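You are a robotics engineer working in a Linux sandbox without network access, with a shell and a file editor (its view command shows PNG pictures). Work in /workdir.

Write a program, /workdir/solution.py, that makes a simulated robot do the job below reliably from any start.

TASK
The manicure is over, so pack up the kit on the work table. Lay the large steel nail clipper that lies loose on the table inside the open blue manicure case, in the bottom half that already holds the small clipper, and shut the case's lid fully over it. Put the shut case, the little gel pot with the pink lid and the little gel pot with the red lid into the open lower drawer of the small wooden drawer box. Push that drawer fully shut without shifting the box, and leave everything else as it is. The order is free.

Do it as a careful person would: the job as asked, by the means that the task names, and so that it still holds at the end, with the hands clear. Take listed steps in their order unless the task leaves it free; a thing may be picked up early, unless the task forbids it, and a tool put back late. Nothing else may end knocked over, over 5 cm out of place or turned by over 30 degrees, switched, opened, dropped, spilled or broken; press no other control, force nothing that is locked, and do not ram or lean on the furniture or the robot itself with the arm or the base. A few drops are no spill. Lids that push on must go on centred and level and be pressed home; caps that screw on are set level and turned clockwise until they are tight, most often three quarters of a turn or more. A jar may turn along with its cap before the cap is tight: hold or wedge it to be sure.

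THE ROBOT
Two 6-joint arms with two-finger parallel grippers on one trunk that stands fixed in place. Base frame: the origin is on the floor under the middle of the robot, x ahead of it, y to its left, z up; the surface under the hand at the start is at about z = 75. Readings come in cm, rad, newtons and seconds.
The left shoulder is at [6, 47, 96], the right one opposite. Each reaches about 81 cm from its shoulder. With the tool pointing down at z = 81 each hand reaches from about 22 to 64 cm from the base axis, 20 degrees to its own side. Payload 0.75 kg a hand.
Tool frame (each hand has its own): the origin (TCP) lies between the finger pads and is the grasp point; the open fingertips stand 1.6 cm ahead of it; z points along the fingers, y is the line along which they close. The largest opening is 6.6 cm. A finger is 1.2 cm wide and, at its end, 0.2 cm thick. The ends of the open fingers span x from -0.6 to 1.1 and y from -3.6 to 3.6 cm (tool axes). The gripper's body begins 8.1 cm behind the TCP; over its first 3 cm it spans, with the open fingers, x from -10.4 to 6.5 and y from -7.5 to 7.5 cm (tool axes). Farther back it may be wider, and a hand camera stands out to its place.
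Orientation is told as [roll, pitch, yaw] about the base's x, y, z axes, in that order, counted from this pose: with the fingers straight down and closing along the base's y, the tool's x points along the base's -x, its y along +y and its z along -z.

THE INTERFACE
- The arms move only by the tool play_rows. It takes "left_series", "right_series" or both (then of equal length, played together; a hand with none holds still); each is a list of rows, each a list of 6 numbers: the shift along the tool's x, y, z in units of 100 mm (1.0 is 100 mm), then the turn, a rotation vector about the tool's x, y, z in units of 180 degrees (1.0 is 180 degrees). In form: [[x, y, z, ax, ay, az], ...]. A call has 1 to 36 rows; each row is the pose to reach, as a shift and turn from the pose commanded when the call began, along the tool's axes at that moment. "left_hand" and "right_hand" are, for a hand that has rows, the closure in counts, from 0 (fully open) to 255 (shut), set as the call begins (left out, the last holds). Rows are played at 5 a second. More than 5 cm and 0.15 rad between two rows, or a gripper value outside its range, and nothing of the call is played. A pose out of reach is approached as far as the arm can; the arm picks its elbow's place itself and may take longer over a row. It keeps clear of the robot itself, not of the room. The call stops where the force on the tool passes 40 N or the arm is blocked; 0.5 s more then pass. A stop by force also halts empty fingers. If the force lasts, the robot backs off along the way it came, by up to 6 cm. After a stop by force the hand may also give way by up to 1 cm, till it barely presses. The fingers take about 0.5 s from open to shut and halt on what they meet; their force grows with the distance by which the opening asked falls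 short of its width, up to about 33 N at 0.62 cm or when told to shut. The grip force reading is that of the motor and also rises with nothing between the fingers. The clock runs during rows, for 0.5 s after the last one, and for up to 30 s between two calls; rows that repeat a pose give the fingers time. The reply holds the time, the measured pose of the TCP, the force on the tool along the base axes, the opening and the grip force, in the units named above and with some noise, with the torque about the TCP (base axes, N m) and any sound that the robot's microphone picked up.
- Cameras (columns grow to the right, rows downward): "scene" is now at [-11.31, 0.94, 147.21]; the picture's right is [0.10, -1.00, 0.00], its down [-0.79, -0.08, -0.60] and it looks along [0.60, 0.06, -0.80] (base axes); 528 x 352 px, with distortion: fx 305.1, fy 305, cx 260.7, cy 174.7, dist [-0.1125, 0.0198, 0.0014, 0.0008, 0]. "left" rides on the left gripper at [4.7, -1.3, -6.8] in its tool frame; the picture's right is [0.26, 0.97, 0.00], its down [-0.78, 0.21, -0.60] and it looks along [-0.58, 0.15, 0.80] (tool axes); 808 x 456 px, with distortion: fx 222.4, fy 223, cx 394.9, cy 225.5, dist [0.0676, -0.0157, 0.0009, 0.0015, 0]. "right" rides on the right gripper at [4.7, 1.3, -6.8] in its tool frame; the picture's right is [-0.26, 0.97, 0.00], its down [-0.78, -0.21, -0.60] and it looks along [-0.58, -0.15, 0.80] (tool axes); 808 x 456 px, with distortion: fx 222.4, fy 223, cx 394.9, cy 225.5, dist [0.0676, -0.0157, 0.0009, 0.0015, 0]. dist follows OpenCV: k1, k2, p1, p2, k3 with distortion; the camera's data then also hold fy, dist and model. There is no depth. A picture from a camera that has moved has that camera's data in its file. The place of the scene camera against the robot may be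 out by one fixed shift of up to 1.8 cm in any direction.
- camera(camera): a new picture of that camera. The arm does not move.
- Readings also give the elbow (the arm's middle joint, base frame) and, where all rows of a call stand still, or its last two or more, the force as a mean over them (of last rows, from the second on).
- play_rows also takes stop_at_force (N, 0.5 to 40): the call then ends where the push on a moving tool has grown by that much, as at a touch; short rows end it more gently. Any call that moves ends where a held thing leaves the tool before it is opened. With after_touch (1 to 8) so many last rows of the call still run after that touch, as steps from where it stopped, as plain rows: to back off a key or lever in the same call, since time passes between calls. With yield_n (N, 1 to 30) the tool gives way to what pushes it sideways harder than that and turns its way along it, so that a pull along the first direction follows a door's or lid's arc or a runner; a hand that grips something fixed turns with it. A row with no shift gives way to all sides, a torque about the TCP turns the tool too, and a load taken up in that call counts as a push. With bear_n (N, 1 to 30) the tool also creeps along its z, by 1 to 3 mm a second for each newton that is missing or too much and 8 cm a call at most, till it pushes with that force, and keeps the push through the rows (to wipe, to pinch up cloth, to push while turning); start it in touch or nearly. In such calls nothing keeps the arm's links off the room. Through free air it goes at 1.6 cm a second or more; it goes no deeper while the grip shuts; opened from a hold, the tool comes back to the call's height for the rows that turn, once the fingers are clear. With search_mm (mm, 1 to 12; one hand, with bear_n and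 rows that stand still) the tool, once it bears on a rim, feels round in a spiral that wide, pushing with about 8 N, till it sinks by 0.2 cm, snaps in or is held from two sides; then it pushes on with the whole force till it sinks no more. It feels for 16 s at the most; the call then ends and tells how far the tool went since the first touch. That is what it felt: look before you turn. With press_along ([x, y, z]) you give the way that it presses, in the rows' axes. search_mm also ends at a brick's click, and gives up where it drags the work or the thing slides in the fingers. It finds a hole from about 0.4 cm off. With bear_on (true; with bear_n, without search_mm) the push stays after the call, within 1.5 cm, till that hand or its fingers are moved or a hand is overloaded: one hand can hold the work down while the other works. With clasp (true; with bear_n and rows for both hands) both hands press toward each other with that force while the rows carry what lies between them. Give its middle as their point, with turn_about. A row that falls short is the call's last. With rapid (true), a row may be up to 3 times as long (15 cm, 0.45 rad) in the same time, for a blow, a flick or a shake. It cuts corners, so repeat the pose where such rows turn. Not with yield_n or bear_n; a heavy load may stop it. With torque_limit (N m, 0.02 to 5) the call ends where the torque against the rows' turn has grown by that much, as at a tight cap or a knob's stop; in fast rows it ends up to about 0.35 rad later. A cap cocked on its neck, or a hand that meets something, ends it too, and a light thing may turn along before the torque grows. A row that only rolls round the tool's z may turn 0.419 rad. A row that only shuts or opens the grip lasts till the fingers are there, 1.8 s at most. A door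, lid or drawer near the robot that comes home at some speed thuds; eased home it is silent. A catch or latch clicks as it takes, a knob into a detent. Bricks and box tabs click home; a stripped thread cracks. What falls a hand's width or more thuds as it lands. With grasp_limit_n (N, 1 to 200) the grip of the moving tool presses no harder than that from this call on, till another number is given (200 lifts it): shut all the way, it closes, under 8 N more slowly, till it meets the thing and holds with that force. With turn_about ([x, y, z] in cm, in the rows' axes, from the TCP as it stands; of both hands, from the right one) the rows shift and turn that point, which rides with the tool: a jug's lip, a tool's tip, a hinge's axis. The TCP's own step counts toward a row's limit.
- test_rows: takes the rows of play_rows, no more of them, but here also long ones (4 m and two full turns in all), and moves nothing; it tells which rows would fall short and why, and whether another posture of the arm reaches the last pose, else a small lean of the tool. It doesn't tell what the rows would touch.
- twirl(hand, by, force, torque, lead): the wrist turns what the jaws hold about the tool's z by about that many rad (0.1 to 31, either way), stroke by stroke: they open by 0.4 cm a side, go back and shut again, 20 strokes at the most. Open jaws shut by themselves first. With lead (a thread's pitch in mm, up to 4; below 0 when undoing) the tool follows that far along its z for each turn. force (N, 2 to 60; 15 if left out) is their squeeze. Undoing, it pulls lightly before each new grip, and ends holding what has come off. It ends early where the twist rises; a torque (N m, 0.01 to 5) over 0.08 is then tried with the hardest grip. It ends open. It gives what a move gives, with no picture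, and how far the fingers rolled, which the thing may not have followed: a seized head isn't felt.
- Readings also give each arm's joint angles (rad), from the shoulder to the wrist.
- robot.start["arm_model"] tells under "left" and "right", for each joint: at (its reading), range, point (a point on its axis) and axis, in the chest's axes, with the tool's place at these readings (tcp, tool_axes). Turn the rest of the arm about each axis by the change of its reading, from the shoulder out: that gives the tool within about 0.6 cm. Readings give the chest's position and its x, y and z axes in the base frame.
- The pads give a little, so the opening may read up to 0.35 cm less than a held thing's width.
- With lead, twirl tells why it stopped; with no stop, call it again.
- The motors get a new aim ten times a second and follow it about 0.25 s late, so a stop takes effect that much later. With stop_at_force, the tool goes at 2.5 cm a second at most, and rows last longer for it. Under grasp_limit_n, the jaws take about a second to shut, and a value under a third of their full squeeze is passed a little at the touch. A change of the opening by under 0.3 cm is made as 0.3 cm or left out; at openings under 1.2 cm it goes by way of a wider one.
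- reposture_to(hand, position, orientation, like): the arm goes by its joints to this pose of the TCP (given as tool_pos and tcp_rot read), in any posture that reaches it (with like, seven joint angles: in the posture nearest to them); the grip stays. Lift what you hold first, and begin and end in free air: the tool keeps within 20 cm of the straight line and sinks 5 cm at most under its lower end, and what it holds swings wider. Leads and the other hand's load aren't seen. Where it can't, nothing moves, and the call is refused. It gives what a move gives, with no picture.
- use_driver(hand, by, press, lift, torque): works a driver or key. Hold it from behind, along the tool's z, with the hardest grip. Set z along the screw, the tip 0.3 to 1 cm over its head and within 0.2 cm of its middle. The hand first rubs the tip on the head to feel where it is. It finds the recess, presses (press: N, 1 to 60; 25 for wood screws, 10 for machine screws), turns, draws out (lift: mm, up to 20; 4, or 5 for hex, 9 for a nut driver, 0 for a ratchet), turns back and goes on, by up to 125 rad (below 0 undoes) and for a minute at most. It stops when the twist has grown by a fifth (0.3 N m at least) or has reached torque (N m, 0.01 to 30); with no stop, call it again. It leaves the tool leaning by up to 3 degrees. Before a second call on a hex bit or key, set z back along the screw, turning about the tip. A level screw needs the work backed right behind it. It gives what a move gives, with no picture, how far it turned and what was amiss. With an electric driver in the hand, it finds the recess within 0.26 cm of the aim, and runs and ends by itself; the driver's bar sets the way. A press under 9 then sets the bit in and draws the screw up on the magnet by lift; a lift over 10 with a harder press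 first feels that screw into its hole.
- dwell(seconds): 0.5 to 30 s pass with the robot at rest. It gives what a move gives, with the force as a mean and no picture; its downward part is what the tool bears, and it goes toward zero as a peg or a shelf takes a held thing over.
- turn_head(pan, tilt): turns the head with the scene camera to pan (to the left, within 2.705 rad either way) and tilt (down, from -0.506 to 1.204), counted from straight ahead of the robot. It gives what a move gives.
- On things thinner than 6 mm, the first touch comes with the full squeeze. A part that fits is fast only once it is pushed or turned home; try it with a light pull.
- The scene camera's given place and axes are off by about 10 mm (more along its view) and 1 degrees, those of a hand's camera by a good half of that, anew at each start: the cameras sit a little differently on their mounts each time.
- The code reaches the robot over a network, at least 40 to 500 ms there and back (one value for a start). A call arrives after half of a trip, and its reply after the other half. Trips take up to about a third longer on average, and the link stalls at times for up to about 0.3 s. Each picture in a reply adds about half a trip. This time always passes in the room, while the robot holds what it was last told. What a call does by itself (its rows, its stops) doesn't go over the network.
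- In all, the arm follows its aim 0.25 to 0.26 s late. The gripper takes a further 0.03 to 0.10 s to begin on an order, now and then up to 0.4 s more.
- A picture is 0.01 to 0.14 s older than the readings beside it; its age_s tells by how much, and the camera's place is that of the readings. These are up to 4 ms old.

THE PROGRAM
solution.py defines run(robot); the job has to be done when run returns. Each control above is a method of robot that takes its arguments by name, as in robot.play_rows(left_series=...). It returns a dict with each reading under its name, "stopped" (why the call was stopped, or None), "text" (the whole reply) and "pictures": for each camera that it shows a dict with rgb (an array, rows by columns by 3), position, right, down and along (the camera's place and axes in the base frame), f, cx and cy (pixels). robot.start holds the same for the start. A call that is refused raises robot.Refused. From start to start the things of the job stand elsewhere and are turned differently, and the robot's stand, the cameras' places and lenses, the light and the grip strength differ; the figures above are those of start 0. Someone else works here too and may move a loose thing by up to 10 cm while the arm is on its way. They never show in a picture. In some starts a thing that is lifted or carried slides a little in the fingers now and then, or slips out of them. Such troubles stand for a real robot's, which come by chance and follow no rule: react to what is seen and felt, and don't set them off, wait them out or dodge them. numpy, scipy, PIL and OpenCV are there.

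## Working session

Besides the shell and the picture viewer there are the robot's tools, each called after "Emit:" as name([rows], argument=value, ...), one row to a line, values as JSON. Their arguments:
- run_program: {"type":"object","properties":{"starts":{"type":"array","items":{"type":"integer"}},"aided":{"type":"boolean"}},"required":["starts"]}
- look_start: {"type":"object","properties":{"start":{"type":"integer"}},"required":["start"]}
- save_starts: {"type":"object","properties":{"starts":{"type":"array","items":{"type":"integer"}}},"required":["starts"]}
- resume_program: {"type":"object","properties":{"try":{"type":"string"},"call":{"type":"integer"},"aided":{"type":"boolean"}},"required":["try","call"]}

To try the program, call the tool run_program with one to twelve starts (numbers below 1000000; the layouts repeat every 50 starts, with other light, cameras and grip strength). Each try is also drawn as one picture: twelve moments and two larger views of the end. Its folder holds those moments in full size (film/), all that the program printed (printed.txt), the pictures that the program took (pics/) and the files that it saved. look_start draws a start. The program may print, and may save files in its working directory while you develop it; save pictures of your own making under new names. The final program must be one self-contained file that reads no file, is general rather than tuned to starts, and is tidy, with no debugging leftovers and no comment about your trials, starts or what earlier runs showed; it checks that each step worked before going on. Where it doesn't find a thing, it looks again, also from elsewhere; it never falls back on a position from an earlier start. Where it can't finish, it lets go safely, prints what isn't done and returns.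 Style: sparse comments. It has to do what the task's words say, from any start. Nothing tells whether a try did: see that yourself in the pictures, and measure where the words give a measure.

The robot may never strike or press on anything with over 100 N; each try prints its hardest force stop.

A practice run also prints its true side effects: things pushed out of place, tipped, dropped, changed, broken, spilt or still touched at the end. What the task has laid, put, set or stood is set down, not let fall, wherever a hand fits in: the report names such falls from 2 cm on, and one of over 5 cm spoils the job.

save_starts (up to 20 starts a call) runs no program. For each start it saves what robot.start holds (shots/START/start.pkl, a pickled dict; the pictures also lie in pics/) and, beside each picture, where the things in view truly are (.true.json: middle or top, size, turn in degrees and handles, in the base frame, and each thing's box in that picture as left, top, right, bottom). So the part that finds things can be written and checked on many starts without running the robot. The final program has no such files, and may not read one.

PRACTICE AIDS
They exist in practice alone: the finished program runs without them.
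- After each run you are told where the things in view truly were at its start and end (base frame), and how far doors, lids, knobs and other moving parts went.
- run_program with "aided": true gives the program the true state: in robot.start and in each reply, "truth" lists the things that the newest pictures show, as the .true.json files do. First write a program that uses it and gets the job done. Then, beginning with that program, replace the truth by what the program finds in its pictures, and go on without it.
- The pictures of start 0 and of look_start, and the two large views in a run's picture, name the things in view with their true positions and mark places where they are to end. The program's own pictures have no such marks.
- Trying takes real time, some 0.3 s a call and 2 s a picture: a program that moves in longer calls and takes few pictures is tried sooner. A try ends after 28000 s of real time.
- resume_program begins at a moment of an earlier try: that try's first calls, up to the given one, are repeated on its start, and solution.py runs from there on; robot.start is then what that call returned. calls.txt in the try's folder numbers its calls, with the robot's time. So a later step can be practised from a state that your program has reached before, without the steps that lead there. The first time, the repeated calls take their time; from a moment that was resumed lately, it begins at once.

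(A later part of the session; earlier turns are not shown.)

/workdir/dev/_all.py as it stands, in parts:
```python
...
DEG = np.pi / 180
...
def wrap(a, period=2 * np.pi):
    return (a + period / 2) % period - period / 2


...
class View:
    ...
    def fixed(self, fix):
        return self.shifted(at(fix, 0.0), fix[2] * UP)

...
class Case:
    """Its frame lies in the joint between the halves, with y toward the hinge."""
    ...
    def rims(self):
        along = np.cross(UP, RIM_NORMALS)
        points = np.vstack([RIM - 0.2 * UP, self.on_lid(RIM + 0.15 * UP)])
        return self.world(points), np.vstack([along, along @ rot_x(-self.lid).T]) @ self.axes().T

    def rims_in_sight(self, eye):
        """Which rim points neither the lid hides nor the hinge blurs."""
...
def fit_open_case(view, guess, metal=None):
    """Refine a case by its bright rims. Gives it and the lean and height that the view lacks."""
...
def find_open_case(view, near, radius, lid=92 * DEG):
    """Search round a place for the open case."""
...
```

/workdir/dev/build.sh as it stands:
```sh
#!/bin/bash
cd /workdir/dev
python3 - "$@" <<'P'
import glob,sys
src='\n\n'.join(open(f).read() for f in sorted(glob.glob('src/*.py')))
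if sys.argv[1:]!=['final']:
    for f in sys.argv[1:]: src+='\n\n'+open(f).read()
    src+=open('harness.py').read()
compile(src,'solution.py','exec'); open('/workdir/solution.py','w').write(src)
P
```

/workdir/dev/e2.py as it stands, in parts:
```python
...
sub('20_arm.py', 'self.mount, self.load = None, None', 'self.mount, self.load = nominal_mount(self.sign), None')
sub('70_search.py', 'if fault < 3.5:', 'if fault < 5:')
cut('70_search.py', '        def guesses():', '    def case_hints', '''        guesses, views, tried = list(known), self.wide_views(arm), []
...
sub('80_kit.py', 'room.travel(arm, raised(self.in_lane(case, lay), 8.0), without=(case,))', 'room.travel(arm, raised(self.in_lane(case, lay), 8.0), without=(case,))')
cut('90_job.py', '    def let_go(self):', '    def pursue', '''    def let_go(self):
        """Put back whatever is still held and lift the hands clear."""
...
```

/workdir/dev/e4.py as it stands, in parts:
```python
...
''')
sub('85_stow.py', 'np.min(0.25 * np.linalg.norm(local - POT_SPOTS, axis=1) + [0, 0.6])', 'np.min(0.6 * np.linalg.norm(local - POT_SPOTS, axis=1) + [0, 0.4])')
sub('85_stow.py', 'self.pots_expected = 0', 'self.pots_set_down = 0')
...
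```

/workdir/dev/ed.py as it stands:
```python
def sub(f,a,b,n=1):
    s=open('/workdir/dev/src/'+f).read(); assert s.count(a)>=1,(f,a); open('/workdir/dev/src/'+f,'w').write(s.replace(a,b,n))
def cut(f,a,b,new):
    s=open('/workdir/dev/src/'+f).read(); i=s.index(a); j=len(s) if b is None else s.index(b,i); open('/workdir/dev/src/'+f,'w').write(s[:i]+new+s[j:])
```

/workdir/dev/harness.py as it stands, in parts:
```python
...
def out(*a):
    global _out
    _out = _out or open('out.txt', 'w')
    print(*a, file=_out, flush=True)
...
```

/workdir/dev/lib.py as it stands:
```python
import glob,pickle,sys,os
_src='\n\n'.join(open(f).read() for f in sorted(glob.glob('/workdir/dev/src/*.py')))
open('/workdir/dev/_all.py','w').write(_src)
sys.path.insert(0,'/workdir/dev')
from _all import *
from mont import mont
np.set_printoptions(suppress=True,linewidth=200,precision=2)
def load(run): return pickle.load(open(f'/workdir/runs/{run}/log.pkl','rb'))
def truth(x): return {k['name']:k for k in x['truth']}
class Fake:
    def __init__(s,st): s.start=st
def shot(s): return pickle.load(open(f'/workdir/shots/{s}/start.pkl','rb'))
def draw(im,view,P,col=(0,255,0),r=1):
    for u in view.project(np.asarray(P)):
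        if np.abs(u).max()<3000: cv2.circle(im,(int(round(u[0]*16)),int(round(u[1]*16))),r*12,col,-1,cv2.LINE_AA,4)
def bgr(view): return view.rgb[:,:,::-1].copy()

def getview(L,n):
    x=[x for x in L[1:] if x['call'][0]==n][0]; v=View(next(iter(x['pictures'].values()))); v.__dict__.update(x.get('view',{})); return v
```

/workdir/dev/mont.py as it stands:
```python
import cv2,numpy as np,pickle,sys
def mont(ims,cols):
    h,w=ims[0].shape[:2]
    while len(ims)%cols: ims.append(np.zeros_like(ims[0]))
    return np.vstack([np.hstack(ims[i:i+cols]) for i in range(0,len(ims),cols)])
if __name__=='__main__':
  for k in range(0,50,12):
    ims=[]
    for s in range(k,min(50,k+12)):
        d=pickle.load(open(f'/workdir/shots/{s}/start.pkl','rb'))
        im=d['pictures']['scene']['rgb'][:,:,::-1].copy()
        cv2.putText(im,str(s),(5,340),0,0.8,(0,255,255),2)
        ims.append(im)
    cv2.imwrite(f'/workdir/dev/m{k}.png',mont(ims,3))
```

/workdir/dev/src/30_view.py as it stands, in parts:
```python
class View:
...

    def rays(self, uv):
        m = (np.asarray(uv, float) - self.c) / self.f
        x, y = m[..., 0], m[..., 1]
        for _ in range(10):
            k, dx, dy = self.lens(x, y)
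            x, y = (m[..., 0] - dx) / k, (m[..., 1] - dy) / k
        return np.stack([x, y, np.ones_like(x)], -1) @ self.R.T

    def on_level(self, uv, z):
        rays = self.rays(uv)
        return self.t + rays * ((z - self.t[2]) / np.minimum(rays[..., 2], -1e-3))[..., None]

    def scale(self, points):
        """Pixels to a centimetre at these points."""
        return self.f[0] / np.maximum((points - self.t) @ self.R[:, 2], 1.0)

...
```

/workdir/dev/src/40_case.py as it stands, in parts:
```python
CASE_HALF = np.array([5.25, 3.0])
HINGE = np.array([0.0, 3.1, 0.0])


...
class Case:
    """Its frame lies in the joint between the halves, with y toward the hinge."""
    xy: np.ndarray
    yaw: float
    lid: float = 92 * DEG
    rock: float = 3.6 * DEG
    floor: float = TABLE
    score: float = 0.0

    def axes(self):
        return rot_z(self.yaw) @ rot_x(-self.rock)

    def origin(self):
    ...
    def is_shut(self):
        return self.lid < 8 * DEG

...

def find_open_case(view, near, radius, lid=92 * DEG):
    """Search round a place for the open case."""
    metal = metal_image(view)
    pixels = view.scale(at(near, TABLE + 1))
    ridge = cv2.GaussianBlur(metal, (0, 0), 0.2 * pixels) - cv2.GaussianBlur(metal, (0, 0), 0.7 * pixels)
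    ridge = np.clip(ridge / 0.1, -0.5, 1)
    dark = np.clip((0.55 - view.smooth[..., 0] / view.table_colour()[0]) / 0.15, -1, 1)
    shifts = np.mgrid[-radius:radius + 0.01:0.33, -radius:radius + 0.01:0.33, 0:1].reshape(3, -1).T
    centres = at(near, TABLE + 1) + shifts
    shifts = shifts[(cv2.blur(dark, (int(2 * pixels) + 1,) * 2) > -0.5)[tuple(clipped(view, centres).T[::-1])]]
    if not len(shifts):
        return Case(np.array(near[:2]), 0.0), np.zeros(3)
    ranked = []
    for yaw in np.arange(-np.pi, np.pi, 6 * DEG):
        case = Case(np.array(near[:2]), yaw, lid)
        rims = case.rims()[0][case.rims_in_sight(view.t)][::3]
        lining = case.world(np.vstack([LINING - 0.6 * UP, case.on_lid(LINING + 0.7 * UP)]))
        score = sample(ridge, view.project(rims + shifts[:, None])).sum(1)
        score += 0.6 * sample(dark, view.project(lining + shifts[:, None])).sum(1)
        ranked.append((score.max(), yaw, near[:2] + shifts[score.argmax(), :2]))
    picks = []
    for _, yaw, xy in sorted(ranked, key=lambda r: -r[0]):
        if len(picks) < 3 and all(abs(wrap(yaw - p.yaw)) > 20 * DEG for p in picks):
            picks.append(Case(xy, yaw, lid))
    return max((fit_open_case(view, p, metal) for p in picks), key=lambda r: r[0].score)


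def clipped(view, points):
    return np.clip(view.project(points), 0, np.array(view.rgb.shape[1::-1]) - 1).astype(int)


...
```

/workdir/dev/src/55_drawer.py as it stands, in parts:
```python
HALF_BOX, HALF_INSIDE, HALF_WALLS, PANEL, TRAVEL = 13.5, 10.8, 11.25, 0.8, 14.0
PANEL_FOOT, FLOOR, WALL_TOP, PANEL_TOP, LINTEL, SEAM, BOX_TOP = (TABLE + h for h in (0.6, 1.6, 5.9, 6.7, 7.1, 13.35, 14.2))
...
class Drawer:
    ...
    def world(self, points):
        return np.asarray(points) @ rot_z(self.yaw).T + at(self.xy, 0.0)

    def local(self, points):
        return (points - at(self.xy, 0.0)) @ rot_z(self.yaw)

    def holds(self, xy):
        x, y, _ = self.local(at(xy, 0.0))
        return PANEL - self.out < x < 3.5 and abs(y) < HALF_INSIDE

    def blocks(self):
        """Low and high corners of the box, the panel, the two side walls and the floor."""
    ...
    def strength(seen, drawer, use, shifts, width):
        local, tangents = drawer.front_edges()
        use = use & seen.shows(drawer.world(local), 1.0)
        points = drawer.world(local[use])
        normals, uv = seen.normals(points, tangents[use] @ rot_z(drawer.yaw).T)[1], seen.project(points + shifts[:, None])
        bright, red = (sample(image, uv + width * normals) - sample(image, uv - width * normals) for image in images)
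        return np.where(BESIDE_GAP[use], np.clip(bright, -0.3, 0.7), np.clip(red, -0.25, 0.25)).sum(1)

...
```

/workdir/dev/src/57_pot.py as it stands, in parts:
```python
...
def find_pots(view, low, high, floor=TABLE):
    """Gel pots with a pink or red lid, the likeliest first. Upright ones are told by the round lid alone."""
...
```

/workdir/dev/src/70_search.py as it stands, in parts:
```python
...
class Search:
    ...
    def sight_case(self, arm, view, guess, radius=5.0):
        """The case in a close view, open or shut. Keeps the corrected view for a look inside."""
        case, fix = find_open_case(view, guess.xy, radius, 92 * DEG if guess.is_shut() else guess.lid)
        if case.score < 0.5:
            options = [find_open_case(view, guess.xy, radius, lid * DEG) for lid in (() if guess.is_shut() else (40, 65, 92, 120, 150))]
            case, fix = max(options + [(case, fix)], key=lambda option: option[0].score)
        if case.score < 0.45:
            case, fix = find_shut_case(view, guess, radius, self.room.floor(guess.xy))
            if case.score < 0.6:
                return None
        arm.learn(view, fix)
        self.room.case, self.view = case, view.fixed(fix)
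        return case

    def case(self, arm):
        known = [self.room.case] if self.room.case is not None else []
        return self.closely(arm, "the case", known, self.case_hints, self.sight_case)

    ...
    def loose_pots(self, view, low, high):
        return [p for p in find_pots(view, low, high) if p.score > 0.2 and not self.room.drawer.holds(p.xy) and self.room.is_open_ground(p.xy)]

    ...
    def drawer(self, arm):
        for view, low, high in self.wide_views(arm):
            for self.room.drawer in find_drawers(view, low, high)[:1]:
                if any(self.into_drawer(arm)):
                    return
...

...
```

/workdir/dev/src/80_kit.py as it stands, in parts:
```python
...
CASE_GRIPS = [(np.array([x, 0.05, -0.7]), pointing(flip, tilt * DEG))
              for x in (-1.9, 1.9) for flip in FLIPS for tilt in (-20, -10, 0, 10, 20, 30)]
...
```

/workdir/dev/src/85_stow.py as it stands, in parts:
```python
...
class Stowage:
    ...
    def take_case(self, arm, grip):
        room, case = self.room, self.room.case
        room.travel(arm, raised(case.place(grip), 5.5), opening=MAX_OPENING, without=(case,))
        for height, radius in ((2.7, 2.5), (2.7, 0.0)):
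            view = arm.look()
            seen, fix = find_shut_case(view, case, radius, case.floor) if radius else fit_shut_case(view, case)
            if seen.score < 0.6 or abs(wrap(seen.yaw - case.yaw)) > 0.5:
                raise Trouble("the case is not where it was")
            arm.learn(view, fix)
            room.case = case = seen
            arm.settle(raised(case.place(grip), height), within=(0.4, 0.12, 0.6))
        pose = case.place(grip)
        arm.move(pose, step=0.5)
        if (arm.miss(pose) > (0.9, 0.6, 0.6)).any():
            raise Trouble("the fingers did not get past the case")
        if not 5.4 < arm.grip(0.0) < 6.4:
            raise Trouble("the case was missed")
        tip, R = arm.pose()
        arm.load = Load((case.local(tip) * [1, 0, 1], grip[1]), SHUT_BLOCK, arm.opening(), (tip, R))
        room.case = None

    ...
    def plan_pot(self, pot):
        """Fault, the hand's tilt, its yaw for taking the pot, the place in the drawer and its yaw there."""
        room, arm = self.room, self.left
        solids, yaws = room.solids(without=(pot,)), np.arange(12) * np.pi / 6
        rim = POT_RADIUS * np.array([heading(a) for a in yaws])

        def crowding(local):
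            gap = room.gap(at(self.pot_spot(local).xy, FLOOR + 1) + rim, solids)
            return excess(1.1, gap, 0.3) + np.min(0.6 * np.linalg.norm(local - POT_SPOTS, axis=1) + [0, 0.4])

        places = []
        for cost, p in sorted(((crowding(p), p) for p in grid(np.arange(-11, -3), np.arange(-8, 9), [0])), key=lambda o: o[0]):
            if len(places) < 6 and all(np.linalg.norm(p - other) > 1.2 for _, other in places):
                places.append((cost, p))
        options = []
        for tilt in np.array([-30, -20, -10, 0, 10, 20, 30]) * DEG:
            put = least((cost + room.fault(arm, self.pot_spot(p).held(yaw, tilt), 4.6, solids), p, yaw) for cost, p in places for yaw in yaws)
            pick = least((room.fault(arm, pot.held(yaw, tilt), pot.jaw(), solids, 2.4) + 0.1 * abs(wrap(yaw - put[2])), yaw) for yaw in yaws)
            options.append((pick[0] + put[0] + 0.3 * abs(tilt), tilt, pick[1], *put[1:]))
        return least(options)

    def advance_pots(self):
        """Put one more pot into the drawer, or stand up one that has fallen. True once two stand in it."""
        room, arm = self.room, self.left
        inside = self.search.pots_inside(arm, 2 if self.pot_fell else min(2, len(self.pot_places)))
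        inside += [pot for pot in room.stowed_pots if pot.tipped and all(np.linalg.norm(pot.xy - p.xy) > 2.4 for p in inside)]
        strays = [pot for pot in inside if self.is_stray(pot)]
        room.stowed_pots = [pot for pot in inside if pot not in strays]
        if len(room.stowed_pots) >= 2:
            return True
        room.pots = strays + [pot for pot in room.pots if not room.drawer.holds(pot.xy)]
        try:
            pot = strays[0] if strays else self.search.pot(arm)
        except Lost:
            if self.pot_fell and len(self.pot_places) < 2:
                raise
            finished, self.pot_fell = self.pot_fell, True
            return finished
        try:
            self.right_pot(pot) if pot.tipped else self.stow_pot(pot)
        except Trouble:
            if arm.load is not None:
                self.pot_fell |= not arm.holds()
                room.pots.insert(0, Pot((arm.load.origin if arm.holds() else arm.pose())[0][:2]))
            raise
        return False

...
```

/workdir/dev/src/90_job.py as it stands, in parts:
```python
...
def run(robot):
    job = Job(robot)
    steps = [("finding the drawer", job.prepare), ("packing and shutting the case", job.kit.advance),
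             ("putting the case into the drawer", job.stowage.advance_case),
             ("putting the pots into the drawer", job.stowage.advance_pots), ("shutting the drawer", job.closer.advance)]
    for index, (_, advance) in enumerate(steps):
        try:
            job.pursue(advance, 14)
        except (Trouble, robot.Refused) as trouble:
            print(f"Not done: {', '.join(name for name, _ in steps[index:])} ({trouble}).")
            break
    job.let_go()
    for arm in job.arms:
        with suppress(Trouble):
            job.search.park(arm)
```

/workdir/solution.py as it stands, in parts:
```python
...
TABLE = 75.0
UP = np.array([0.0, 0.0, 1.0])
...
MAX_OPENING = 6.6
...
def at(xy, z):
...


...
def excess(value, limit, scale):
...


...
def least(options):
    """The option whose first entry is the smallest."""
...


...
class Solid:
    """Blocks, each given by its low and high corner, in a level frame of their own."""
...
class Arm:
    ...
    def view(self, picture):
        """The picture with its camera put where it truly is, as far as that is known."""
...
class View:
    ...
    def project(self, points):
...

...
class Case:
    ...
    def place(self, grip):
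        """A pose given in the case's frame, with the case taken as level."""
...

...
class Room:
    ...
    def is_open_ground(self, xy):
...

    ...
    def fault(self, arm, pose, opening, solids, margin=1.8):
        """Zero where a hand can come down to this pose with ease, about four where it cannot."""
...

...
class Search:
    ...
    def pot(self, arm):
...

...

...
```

```bash
cd /workdir/dev; grep -v "^      T icure" ../runs/029_start117/out.txt | cut -c1-150 | awk '/^10[2-9] /{p=1} /^11[4-9] /{p=0} p' | head -40;  grep -v "^      T " ../runs/029_start145/out.txt | cut -c1-150 | awk '/^6[5-9] /{p=1} /^14[0-9] /{p=0} p' | grep -v " play " | head -40
```

```text
102 play l 17 196.1 [27.94, -5.0, 87.18] [ -3 -16 -90] F [-10  21  -1] op 6.6
103 camera left
  = fit_shut_case (Case([28.05 -7.15] yaw 93.5 lid 0 fl 75.0 s 0.89), [ 0.    0.01 -0.54])
  = sight_case L[ 3.   -0.22 -0.23] Case([28.05 -7.15] yaw 93.5 lid 0 fl 75.0 s 0.89)
>> MISLEAD-case [28.05 -7.15] [27.37 -3.31]
104 play l 20 202.1 [35.36, 10.91, 88.84] [   1   -3 -179] F [ 13 -16  -2] op 6.6
105 camera left
  = fit_drawer (Drawer([46.47 15.7 ] yaw 1.7 out 13.97 s 0.63), [0.01 0.   0.12])
>> take_case . L[ 3.34  0.54 -0.11] ([-1.9   0.05 -0.7 ], R[  0.   0. 180.])
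106 play l 25 208.6 [27.35, -5.68, 82.33] [ -3  -1 -87] F [ 2 -4  4] op 6.6
107 camera left
  = fit_shut_case (Case([27.8  -6.94] yaw 93.2 lid 0 fl 75.0 s 0.90), [-0.01  0.   -0.04])
108 play l 5 211.2 [27.94, -9.61, 81.38] [ -2  -3 -87] F [-13  34   7] op 6.6
!! take_case Trouble('the left hand does not get to its place')
>> let_go .
109 play l 4 212.9 [27.97, -9.68, 81.59] [ -2  -3 -87] F [-13  32   6] op 6.6
110 play l 4 214.2 [27.95, -9.65, 81.8] [ -2  -2 -87] F [  7 -17  -1] op 6.6 stopped in row 2 (left hand): the force on the tool passed its limit at 4
111 play l 5 216.1 [27.96, -9.82, 89.21] [ -1  -6 -87] F [ 2 -3 -6] op 6.6
112 play l 9 218.8 [27.67, -4.14, 88.07] [ -3 -17 -86] F [ 11 -22  -2] op 6.6
113 camera left
  = fit_shut_case (Case([27.99 -7.22] yaw 93.8 lid 0 fl 75.0 s 0.90), [-0.01  0.   -0.08])
  = sight_case L[ 2.49 -0.51 -0.24] Case([27.99 -7.22] yaw 93.8 lid 0 fl 75.0 s 0.90)
66 camera right
  = sight_case R[0.25 0.74 0.05] Case([ 33.2  -10.15] yaw -133.7 lid 79 fl 75.0 s 0.58)
68 camera right
  = sight_case R[ 0.17  0.78 -0.02] Case([ 33.28 -10.09] yaw -133.5 lid 87 fl 75.0 s 0.54)
!! lay_clipper Trouble('the case is not where it was')
>> let_go .
  = touch_down R[ 0.17  0.78 -0.02] 0.13
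80 camera right
  = sight_case R[ 0.3   0.6  -0.11] Case([ 33.16 -10.06] yaw -133.6 lid 68 fl 75.0 s 0.78)
  = clipper_in_case None
82 camera right
  = sight_clipper R[ 0.3   0.6  -0.11] Clipper([ 58.94 -19.32] yaw 128 s 0.87)
>> MISLEAD-clipper [ 58.94 -19.32] [ 55.48 -23.  ]
>> lay_clipper . Case([ 33.16 -10.06] yaw -133.6 lid 68 fl 75.0 s 0.78) Clipper([ 55.48 -23.  ] yaw 128 s 0.87)
84 camera right
  = sight_clipper R[ 0.3   0.6  -0.11] None
!! lay_clipper Trouble('the clipper is not where it was')
>> let_go .
89 camera right
  = sight_case R[ 0.51  0.59 -0.14] Case([ 33.17 -10.  ] yaw -133.8 lid 68 fl 75.0 s 0.79)
  = clipper_in_case None
91 camera right
  = sight_clipper R[ 0.51  0.59 -0.14] Clipper([ 59.02 -19.49] yaw 127 s 0.74)
>> lay_clipper . Case([ 33.17 -10.  ] yaw -133.8 lid 68 fl 75.0 s 0.79) Clipper([ 59.02 -19.49] yaw 127 s 0.74)
93 camera right
  = sight_clipper R[ 0.51  0.59 -0.14] Clipper([ 59.07 -19.19] yaw 128 s 0.89)
  = touch_down R[ 0.51  0.59 -0.14] 0.18
108 camera right
  = sight_case R[ 0.47  0.69 -0.15] Case([ 32.52 -10.84] yaw -133.4 lid 67 fl 75.0 s 0.47)
  = touch_down R[ 0.47  0.69 -0.15] -0.44
121 camera right
  = sight_case R[ 0.57  0.5  -0.05] Case([ 34.74 -11.47] yaw 46.5 lid 71 fl 75.0 s 0.51)
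  = clipper_in_case Clipper([ 35.35 -12.05] yaw -133 s 1.00)
>> shut_lid . Case([ 34.74 -11.47] yaw 46.5 lid 71 fl 75.0 s 0.51)
>> press_lid . Case([ 34.74 -11.47] yaw 46.5 lid 0 fl 75.0 s 0.51) R[0. 0. 0.]
135 camera right
  = sight_case R[-0.03  0.97 -0.1 ] Case([ 37.89 -14.36] yaw 46.1 lid 93 fl 75.0 s 0.67)
  = clipper_in_case None
137 camera scene
139 camera right
```

```bash
cd /workdir/dev; grep "T icure" ../runs/029_start145/out.txt | awk '{print $NF}' | tr '\n' ' '; cat > t46.py <<'E'
from lib import *
L=load('029_start145'); ims=[]
for n in (108,121):
    v=getview(L,n)
    for g in (Case(np.array([33.17,-10.]),-133.8*DEG,68*DEG),):
        c,fix=fit_open_case(v,g); print(n,c); c2,fix2=find_open_case(v,g.xy,5,g.lid); print(n,c2)
        for cc,f in ((c,fix),(c2,fix2)):
            im=bgr(v); s=v.fixed(f); draw(im,s,cc.rims()[0][cc.rims_in_sight(s.t)]); ims.append(im[:330,150:650])
cv2.imwrite('a.png',np.vstack([np.hstack(ims[i:i+2]) for i in range(0,len(ims),2)]))
E
python3 t46.py
```

```text
92.3 86.9 77.7 73.7 72.8 72.6 72.1 70.7 69.0 68.9 68.9 68.8 68.6 68.6 68.6 61.5 67.8 74.1 78.3 80.8 86.4 86.4 107.5 112.9 122.9 166.3 175.0 176.0 176.3 177.2 108 Case(xy=array([ 33.21, -10.06]), yaw=np.float64(-2.334114264364711), lid=np.float64(1.179581066399211), rock=np.float64(0.06229162278903715), floor=75.0, score=np.float64(0.6891891891891891))
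108 Case(xy=array([33.73, -9.52]), yaw=np.float64(-2.3352518141372647), lid=np.float64(1.1778789422076947), rock=np.float64(0.06265359294754867), floor=75.0, score=np.float64(0.47058823529411764))
121 Case(xy=array([ 33.15, -10.06]), yaw=np.float64(-2.3249716634164908), lid=np.float64(1.267130728370153), rock=np.float64(0.05960382792738824), floor=75.0, score=np.float64(0.7085694585527692))
121 Case(xy=array([ 33.15, -10.06]), yaw=np.float64(-2.324921122493537), lid=np.float64(1.2670880611101039), rock=np.float64(0.05961959165187753), floor=75.0, score=np.float64(0.7085872377668109))
```

View /workdir/dev/a.png

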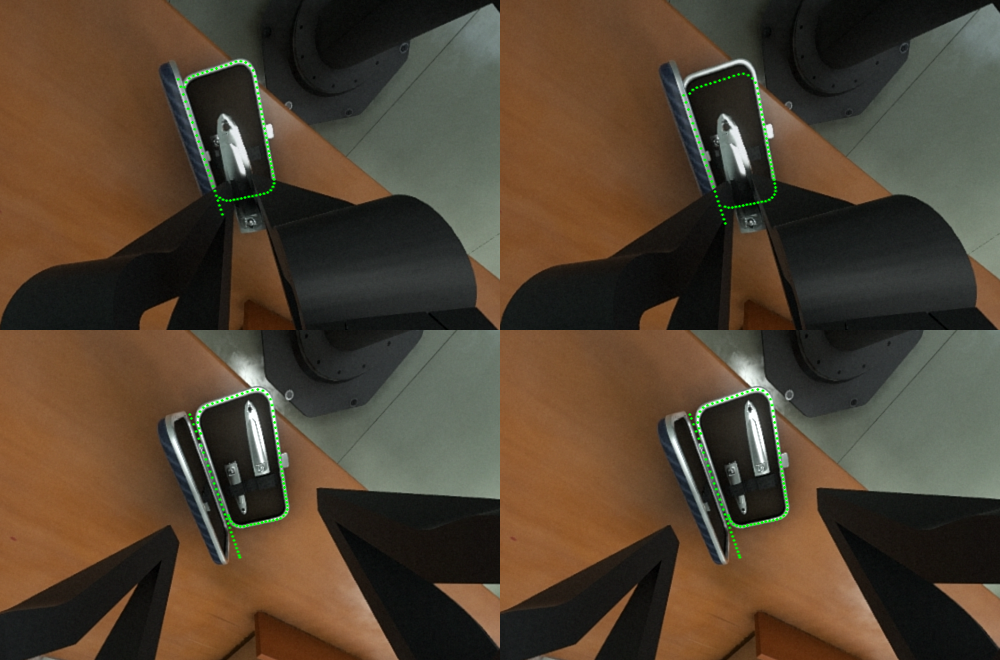

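```bash
cd /workdir/dev; python3 - <<'E'
from ed import *
sub('40_case.py','''def clipped(view, points):''','''def refind_open_case(view, guess, radius):
    """The best of the guess refined and of searches round it, with the lid at other angles where none fits well."""
    def best():
        return max(options, key=lambda option: option[0].score)

    lid = UPRIGHT if guess.is_shut() else guess.lid
    options = [find_open_case(view, guess.xy, radius, lid), fit_open_case(view, Case(guess.xy, guess.yaw, lid))]
    if best()[0].score < 0.55 and not guess.is_shut():
        options += [find_open_case(view, guess.xy, radius, angle * DEG) for angle in (40, 65, 92, 120, 150)]
    options.append(fit_open_case(view, replace(best()[0], lid=UPRIGHT)))
    return best()


def clipped(view, points):''')
sub('40_case.py','HINGE = np.array([0.0, 3.1, 0.0])','HINGE = np.array([0.0, 3.1, 0.0])\nUPRIGHT = 92 * DEG')
sub('40_case.py','lid: float = 92 * DEG','lid: float = UPRIGHT')
sub('40_case.py','radius, lid=92 * DEG)','radius, lid=UPRIGHT)')
cut('70_search.py','        case, fix = find_open_case(view, guess.xy, radius, 92','        if case.score < 0.45:','''        case, fix = refind_open_case(view, guess, radius)
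''')
sub('85_stow.py','''            if seen.score < 0.6 or abs(wrap(seen.yaw - case.yaw)) > 0.5:''','''            if seen.score < 0.6 or abs(wrap(seen.yaw - case.yaw)) > 0.5 or np.linalg.norm(seen.xy - case.xy) > 3.0:''')
E
cat > t47.py <<'E'
from lib import *
import re,time
from multiprocessing import Pool
def views(run):
    T=open(f'/workdir/runs/{run}/out.txt').read().split('\n'); n=None; prev=None; o=[]; lid=None; yaw=None
    for l in T:
        m=re.match(r'(\d+) camera (\w+)',l)
        if m: n=int(m.group(1))
        m=re.search(r'T icure case lid \[(.*?)\] (\S+)',l)
        if m: lid=float(m.group(2))
        m=re.search(r'T manicure case \[(.*?)\] (\S+)',l)
        if m: yaw=float(m.group(2))
        if l.startswith('>> drag'): prev=None
        m=re.search(r'= sight_case .*Case\(\[(.*?)\] yaw (\S+) lid (\S+) fl \S+ s ([\d.]+)',l)
        if m:
            g=[*map(float,m.group(1).split()),float(m.group(2)),float(m.group(3))]
            o.append((n,prev or [g[0]+1,g[1]-1,g[2]+5,g[3]],g,float(m.group(4)),lid,yaw)); prev=g
        if l.startswith('>> press_lid') and prev: prev[3]=0
        if l.startswith('>> hand_over') or l.startswith('>> take_case'): break
    return o
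def one(run):
    L=load(run); r=[]
    for n,prev,g,s,lid,yaw in views(run):
        v=getview(L,n); t=time.time()
        c,fix=refind_open_case(v,Case(np.array(prev[:2]),prev[2]*DEG,prev[3]*DEG),3.0 if v.load is not None else 5.0)
        r.append((run,n,lid,s,c.score,g[3]-lid,c.lid/DEG-lid,wrap(g[2]-yaw,360),wrap(c.yaw/DEG-yaw,360),np.linalg.norm(c.xy-g[:2]),time.time()-t))
    return r
if __name__=='__main__':
    runs=[d.split('/')[-1] for p in sys.argv[1:] for d in sorted(glob.glob(f'/workdir/runs/{p}*'))]
    R=[x for r in Pool(2).map(one,runs) for x in r]; A=np.array([x[2:] for x in R]); op=A[:,0]>8
    print(op.sum(),'open: old/new score',A[op,1:3].mean(0),'lid rms',np.sqrt((A[op,3:5]**2).mean(0)),'time',A[:,-1].mean(),'| shut',(~op).sum(),'max open score',A[~op,2].max())
    for x in R:
        if x[2]>8 and (x[9]>.25 or abs(x[6])>8 or abs(x[8])>8 or x[4]<.55) or x[2]<8 and x[4]>.35: print(x[0],x[1],np.array(x[2:]))
E
python3 t47.py 020 021 023 028 029
```

```text
148 open: old/new score [0.75 0.74] lid rms [48.11 11.63] time 0.4655083707038392 | shut 87 max open score 0.30076674052647184
028_start115 12 [93.1   0.46  0.52 -0.1   0.54  1.3   4.1   0.8   2.22]
028_start115 26 [  88.      0.8     0.      2.      5.      6.1  -160.     18.06    0.86]
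028_start120 41 [ 89.5    0.81   0.35   1.5  -49.5    0.6   90.51   3.04   1.24]
028_start122 30 [  89.1     0.81    0.47    0.9   -24.1     1.6  -178.45    3.2     1.85]
028_start124 30 [ 90.4    0.75   0.46   1.6   78.16  -0.2  179.87   6.18   1.15]
028_start131 22 [  90.2     0.72    0.06    0.8    29.8    -2.9  -126.82   14.09    0.86]
028_start134 35 [92.3   0.45  0.74 57.7   1.47 93.    2.42  3.32  0.33]
029_start143 40 [92.3   0.48  0.57 -0.3   0.36 -7.   -0.95  0.47  0.21]
029_start145 108 [68.6   0.47  0.69 -1.6  -1.01 -2.4  -2.73  1.04  0.24]
029_start145 121 [ 86.4    0.51   0.79 -86.4   -0.52 176.5   -3.1    2.19   0.37]
029_start145 135 [177.2    0.67   0.67 -84.2  -83.75 177.1  177.11   0.01   0.4 ]
029_start147 30 [  92.      0.75    0.27    1.    -52.      4.2  -176.26    5.91    1.28]
```

```bash
cd /workdir/dev; python3 - <<'E'
from ed import *
cut('40_case.py','    if best()[0].score < 0.55 and not guess.is_shut():','    options.append(fit_open_case','''    if best()[0].score < 0.6 and not guess.is_shut():
        options += [find_open_case(view, best()[0].xy, radius, angle * DEG) for angle in (92, 40, 65, 120, 150)]
''')
sub('70_search.py','        if case.score < 0.45:','        if case.score < 0.5:')
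E
python3 t47.py 018 019 020 021 023 028 029
```

```text
204 open: old/new score [0.75 0.74] lid rms [48.72  6.05] time 0.4295860444060051 | shut 119 max open score 0.30076674052647184
019_start12 28 [  89.5     0.74    0.      1.5     4.5     3.5  -102.     16.63    0.98]
028_start115 12 [93.1   0.46  0.52 -0.1   1.52  1.3   4.23  0.84  1.93]
028_start115 26 [  88.      0.8     0.      2.      5.      6.1  -160.     18.06    0.94]
028_start131 22 [  90.2     0.72    0.      0.8     2.8    -2.9  -118.     13.77    0.67]
028_start134 35 [92.3   0.45  0.74 57.7   1.47 93.    2.42  3.32  0.28]
028_start134 37 [  92.3     0.69    0.49    1.7    -4.26    2.2  -176.82    4.64    1.1 ]
029_start143 40 [92.3   0.48  0.57 -0.3   0.36 -7.   -0.96  0.47  0.8 ]
029_start145 108 [68.6   0.47  0.69 -1.6  -1.01 -2.4  -2.73  1.04  0.24]
029_start145 121 [ 86.4    0.51   0.79 -86.4   -0.52 176.5   -3.1    2.19   0.36]
029_start145 135 [177.2    0.67   0.67 -84.2  -83.75 177.1  177.11   0.01   0.38]
```

```bash
cd /workdir/dev; python3 - <<'E'
from ed import *
sub('90_job.py','        except (Trouble, robot.Refused) as trouble:','        except Exception as trouble:')
sub('85_stow.py','''        if len(room.stowed_pots) >= 2:
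            return True''','''        if len(room.stowed_pots) >= 2:
            if any(pot.tipped for pot in room.stowed_pots):
                print("Not done: standing up a pot that lies in the drawer where the fingers do not fit round it.")
            return True''')
E
./build.sh final; cd ..; wc solution.py; python3 -m pyflakes solution.py 2>&1 | head; python3 - <<'E'
import ast,re
s=open('/workdir/solution.py').read(); t=ast.parse(s)
names=[n.name for n in ast.walk(t) if isinstance(n,(ast.FunctionDef,ast.ClassDef))]
for n in t.body:
    if isinstance(n,ast.Assign):
        names+=[x.id for tg in n.targets for x in ast.walk(tg) if isinstance(x,ast.Name)]
    if isinstance(n,(ast.Import,ast.ImportFrom)): names+=[a.asname or a.name for a in n.names]
print('unused',[n for n in set(names) if len(re.findall(r'\b'+n+r'\b',s))<2])
attrs=set(re.findall(r'self\.(\w+)',s)); print('attrs once',[a for a in attrs if len(re.findall(r'\.'+a+r'\b',s))<2 and a not in names])
L=[len(l) for l in s.split('\n')]; print(max(L),sum(l>140 for l in L),sum(l>130 for l in L),sum(l>120 for l in L))
print([l for l in s.split('\n') if '#' in l])
E
grep -n '\[1, 1, 1\]' solution.py
```

```text
 2054 12147 99622 solution.py
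python3.13: No module named pyflakes
unused ['on_level']
attrs once []
143 4 12 50
['# The robot', "# The crowded parts of the table, counted from the foot of the box's front; the hands keep out of them.", '        # Pressing on the hinge would lever the bottom half up, so the hinge is kept just off the table.', '        # Fingers that press on the table jam as they close, so most of the way is closed just above it.']
517:    outlines = [polyline(FINGER_OUTLINE * [1, 1, 1], 0.2, 0.12), polyline((FINGER_OUTLINE * [1, -1, 1])[::-1], 0.2, 0.12)]
```

```bash
cd /workdir/dev; grep -l on_level *.py | tr '\n' ' '; python3 - <<'E'
from ed import *
cut('30_view.py','    def on_level','    def scale','')
cut('30_view.py','    def rays(self','    def scale','')
sub('30_view.py','FINGER_OUTLINE * [1, 1, 1]','FINGER_OUTLINE')
E
grep -n "\.rays(\|on_level" src/*.py; ./build.sh final; awk 'length>130 {print FILENAME": "FNR": "$0}' src/*.py
```

```text
_all.py t42.py src/55_drawer.py: 41:         return Solid(at(self.xy, 0.0), self.yaw, np.vstack([self.blocks()[:4], [[[0, -HALF_BOX, TABLE], [19, HALF_BOX, LINTEL]]]]))
src/55_drawer.py: 80:     inner, outer = (view.project(drawer.world(local[use] + k * np.cross(tangents[use], UP)) + shifts[:, None]) for k in (0.6, -0.4))
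src/55_drawer.py: 174:         out = max(outs, key=lambda out: strength(view.fixed(box[4:]), Drawer(box[:2], box[2], out), part, np.zeros((1, 3)), 1.5)[0])
src/57_pot.py: 118:             fault = ((radii - [POT_RADIUS, POT_RADIUS + 0.2]) ** 2).sum() / (0.3 + 0.8 / top.pixels) ** 2 + ((1 - whole) / 0.15) ** 2
src/70_search.py: 104:         return [p for p in find_pots(view, low, high) if p.score > 0.2 and not self.room.drawer.holds(p.xy) and self.room.is_open_ground(p.xy)]
src/70_search.py: 108:         pots = [p for p in (self.loose_pots(view, low, high) if guess.floor == TABLE else find_pots(view, low, high, FLOOR)) if p.score > 0.35]
src/80_kit.py: 37:             lay = least((room.fault(arm, self.in_lane(case, R), 2.2, others), R) for R in (pointing(flip, tilt) for flip in FLIPS))
src/80_kit.py: 89:                 cost = np.mean([excess(3.0, gap, 1.5) for gap in gaps]) + excess(min(gaps[0], 1.0), min(gaps), 0.2) + 0.03 * len(gaps)
src/85_stow.py: 22:         options = [least((room.fault(self.left, self.case_spot(yaw).place(grip), MAX_OPENING, solids), grip, yaw) for yaw in FLIPS)
src/85_stow.py: 27:         return least((option[0] + self.room.fault(arm, case.place(option[1]), MAX_OPENING, solids), *option[1:]) for option in grips)
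src/85_stow.py: 170:             put = least((cost + room.fault(arm, self.pot_spot(p).held(yaw, tilt), 4.6, solids), p, yaw) for cost, p in places for yaw in yaws)
src/85_stow.py: 171:             pick = least((room.fault(arm, pot.held(yaw, tilt), pot.jaw(), solids, 2.4) + 0.1 * abs(wrap(yaw - put[2])), yaw) for yaw in yaws)
```

```bash
cd /workdir/dev; python3 - <<'E'
from ed import *
sub('55_drawer.py','''        return Solid(at(self.xy, 0.0), self.yaw, np.vstack([self.blocks()[:4], [[[0, -HALF_BOX, TABLE], [19, HALF_BOX, LINTEL]]]]))''','''        below_lintel = [[[0, -HALF_BOX, TABLE], [19, HALF_BOX, LINTEL]]]
        return Solid(at(self.xy, 0.0), self.yaw, np.vstack([self.blocks()[:4], below_lintel]))''')
sub('55_drawer.py','''    inner, outer = (view.project(drawer.world(local[use] + k * np.cross(tangents[use], UP)) + shifts[:, None]) for k in (0.6, -0.4))''','''    inward = np.cross(tangents[use], UP)
    inner, outer = (view.project(drawer.world(local[use] + k * inward) + shifts[:, None]) for k in (0.6, -0.4))''')
sub('55_drawer.py','''    options = []
    for outs, part''','''    options, level = [], view.fixed(box[4:])
    for outs, part''')
sub('55_drawer.py','strength(view.fixed(box[4:]), Drawer','strength(level, Drawer')
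sub('57_pot.py',''' / top.pixels) ** 2 + ((1 - whole) / 0.15) ** 2
''',''' / top.pixels) ** 2
            fault += ((1 - whole) / 0.15) ** 2
''')
sub('70_search.py','''        return [p for p in find_pots(view, low, high) if p.score > 0.2 and not self.room.drawer.holds(p.xy) and self.room.is_open_ground(p.xy)]''','''        return [pot for pot in find_pots(view, low, high)
                if pot.score > 0.2 and not self.room.drawer.holds(pot.xy) and self.room.is_open_ground(pot.xy)]''')
sub('70_search.py','''        pots = [p for p in (self.loose_pots(view, low, high) if guess.floor == TABLE else find_pots(view, low, high, FLOOR)) if p.score > 0.35]''','''        pots = self.loose_pots(view, low, high) if guess.floor == TABLE else find_pots(view, low, high, FLOOR)
        pots = [pot for pot in pots if pot.score > 0.35]''')
sub('80_kit.py','''2.2, others), R) for R in (pointing''','''2.2, others), R)
                        for R in (pointing''')
sub('80_kit.py','''                cost = np.mean([excess(3.0, gap, 1.5) for gap in gaps]) + excess(min(gaps[0], 1.0), min(gaps), 0.2) + 0.03 * len(gaps)''','''                cost = np.mean([excess(3.0, gap, 1.5) for gap in gaps]) + excess(min(gaps[0], 1.0), min(gaps), 0.2)
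                cost += 0.03 * len(gaps)''')
sub('85_stow.py','''solids), grip, yaw) for yaw in FLIPS)
                   for grip in CASE_GRIPS]''','''solids), grip, yaw)
                         for yaw in FLIPS) for grip in CASE_GRIPS]''')
sub('85_stow.py','''        return least((option[0] + self.room.fault(arm, case.place(option[1]), MAX_OPENING, solids), *option[1:]) for option in grips)''','''        return least((fault + self.room.fault(arm, case.place(grip), MAX_OPENING, solids), grip, *rest)
                     for fault, grip, *rest in grips)''')
sub('85_stow.py','''4.6, solids), p, yaw) for cost''','''4.6, solids), p, yaw)
                        for cost''')
sub('85_stow.py','''put[2])), yaw) for yaw in yaws)''','''put[2])), yaw)
                         for yaw in yaws)''')
E
./build.sh final; python3 t16.py 45 47 | cut -c1-150; tail -5 t16_after.txt | sed -n '1p;3p'; cp ../solution.py final_a.py; cat > ver.py <<'E'
"""Montage of the deciding pictures of unaided runs."""
import sys,glob,re,cv2,numpy as np
for d in sorted(glob.glob(f'/workdir/runs/{sys.argv[1]}*'))[:1]:
    print(d); import os; print(os.listdir(d)); print(sorted(os.listdir(d+'/pics'))[:80]); print(open(d+'/calls.txt').read()[:600])
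E
python3 ver.py 028
```

```text
45 look 0.0 0.3 awk 2.4 | stow 0.9 direct 5.8 over 1.0 [ 36 -10] 112 t0 | 0.0 pot 0.4 t-20 240>210 | 0.0 pot 1.4 t10 210>180 1s
47 look 0.3 0.0 awk 2.5 drag [-8  0] f0.0 l0 t0 awk 0.7 | stow 0.5 direct 9.0 over 1.0 [30  0] 90 t0 | 0.0 pot 0.5 t10 180>180 | 0.0 pot 0.8 t-20 240>
45 look 0.0 0.3 awk 2.4 | stow 0.9 direct 5.8 over 1.0 [ 36 -10] 112 t0 | 0.0 pot 0.4 t-20 240>210 | 0.0 pot 1.4 t10 210>180 3s
47 look 0.3 0.0 awk 2.5 drag [-8  0] f0.0 l0 t0 awk 0.7 | stow 0.5 direct 9.0 over 1.0 [30  0] 90 t0 | 0.0 pot 0.5 t10 180>180 | 0.0 pot 0.8 t-20 240>210 4s
/workdir/runs/028_start103
['film', 'calls.txt', 'solution.py', 'printed.txt', 'out.txt', 'pics', 'log.pkl', 'film.png']
['000_left.json', '000_left.png', '000_right.json', '000_right.png', '000_scene.json', '000_scene.png', '003_left.json', '003_left.png', '005_right.json', '005_right.png', '006_scene.json', '006_scene.png', '007_scene.json', '007_scene.png', '009_left.json', '009_left.png', '013_right.json', '013_right.png', '016_scene.json', '016_scene.png', '018_right.json', '018_right.png', '021_right.json', '021_right.png', '043_right.json', '043_right.png', '058_right.json', '058_right.png', '070_right.json', '070_right.png', '072_right.json', '072_right.png', '075_right.json', '075_right.png', '077_right.json', '077_right.png', '084_right.json', '084_right.png', '100_left.json', '100_left.png', '102_left.json', '102_left.png', '105_left.json', '105_left.png', '107_left.json', '107_left.png', '116_left.json', '116_left.png', '119_left.json', '119_left.png', '121_left.json', '121_left.png', '123_left.json', '123_left.png', '129_left.json', '129_left.png', '142_left.json', '142_left.png', '145_left.json', '145_left.png', '147_left.json', '147_left.png', '150_left.json', '150_left.png',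 '158_left.json', '158_left.png', '170_left.json', '170_left.png', '172_left.json', '172_left.png', '175_left.json', '175_left.png', '181_left.json', '181_left.png', '195_left.json', '195_left.png', '208_left.json', '208_left.png', '219_left.json', '219_left.png']
1 1.1 s turn_head
2 2.9 s reposture_to
3 3.0 s camera
4 4.8 s reposture_to
5 4.9 s camera
6 5.2 s camera
7 6.2 s camera
8 9.4 s play_rows
9 9.5 s camera
10 16.3 s play_rows
11 19.6 s play_rows
12 19.7 s camera
13 23.6 s play_rows
14 23.7 s camera
15 26.3 s play_rows
16 26.4 s camera
17 31.6 s play_rows
18 31.7 s camera
19 33.0 s play_rows
20 34.1 s play_rows
21 35.1 s play_rows
22 35.9 s play_rows
23 36.7 s play_rows
24 37.5 s play_rows
25 38.6 s play_rows
26 40.0 s play_rows
27 41.0 s play_rows
28 41.9 s play_rows
29 42.7 s play_rows
30 43.5 s play_rows
31 45.1 s play_rows
32 45.9 s play_rows
```

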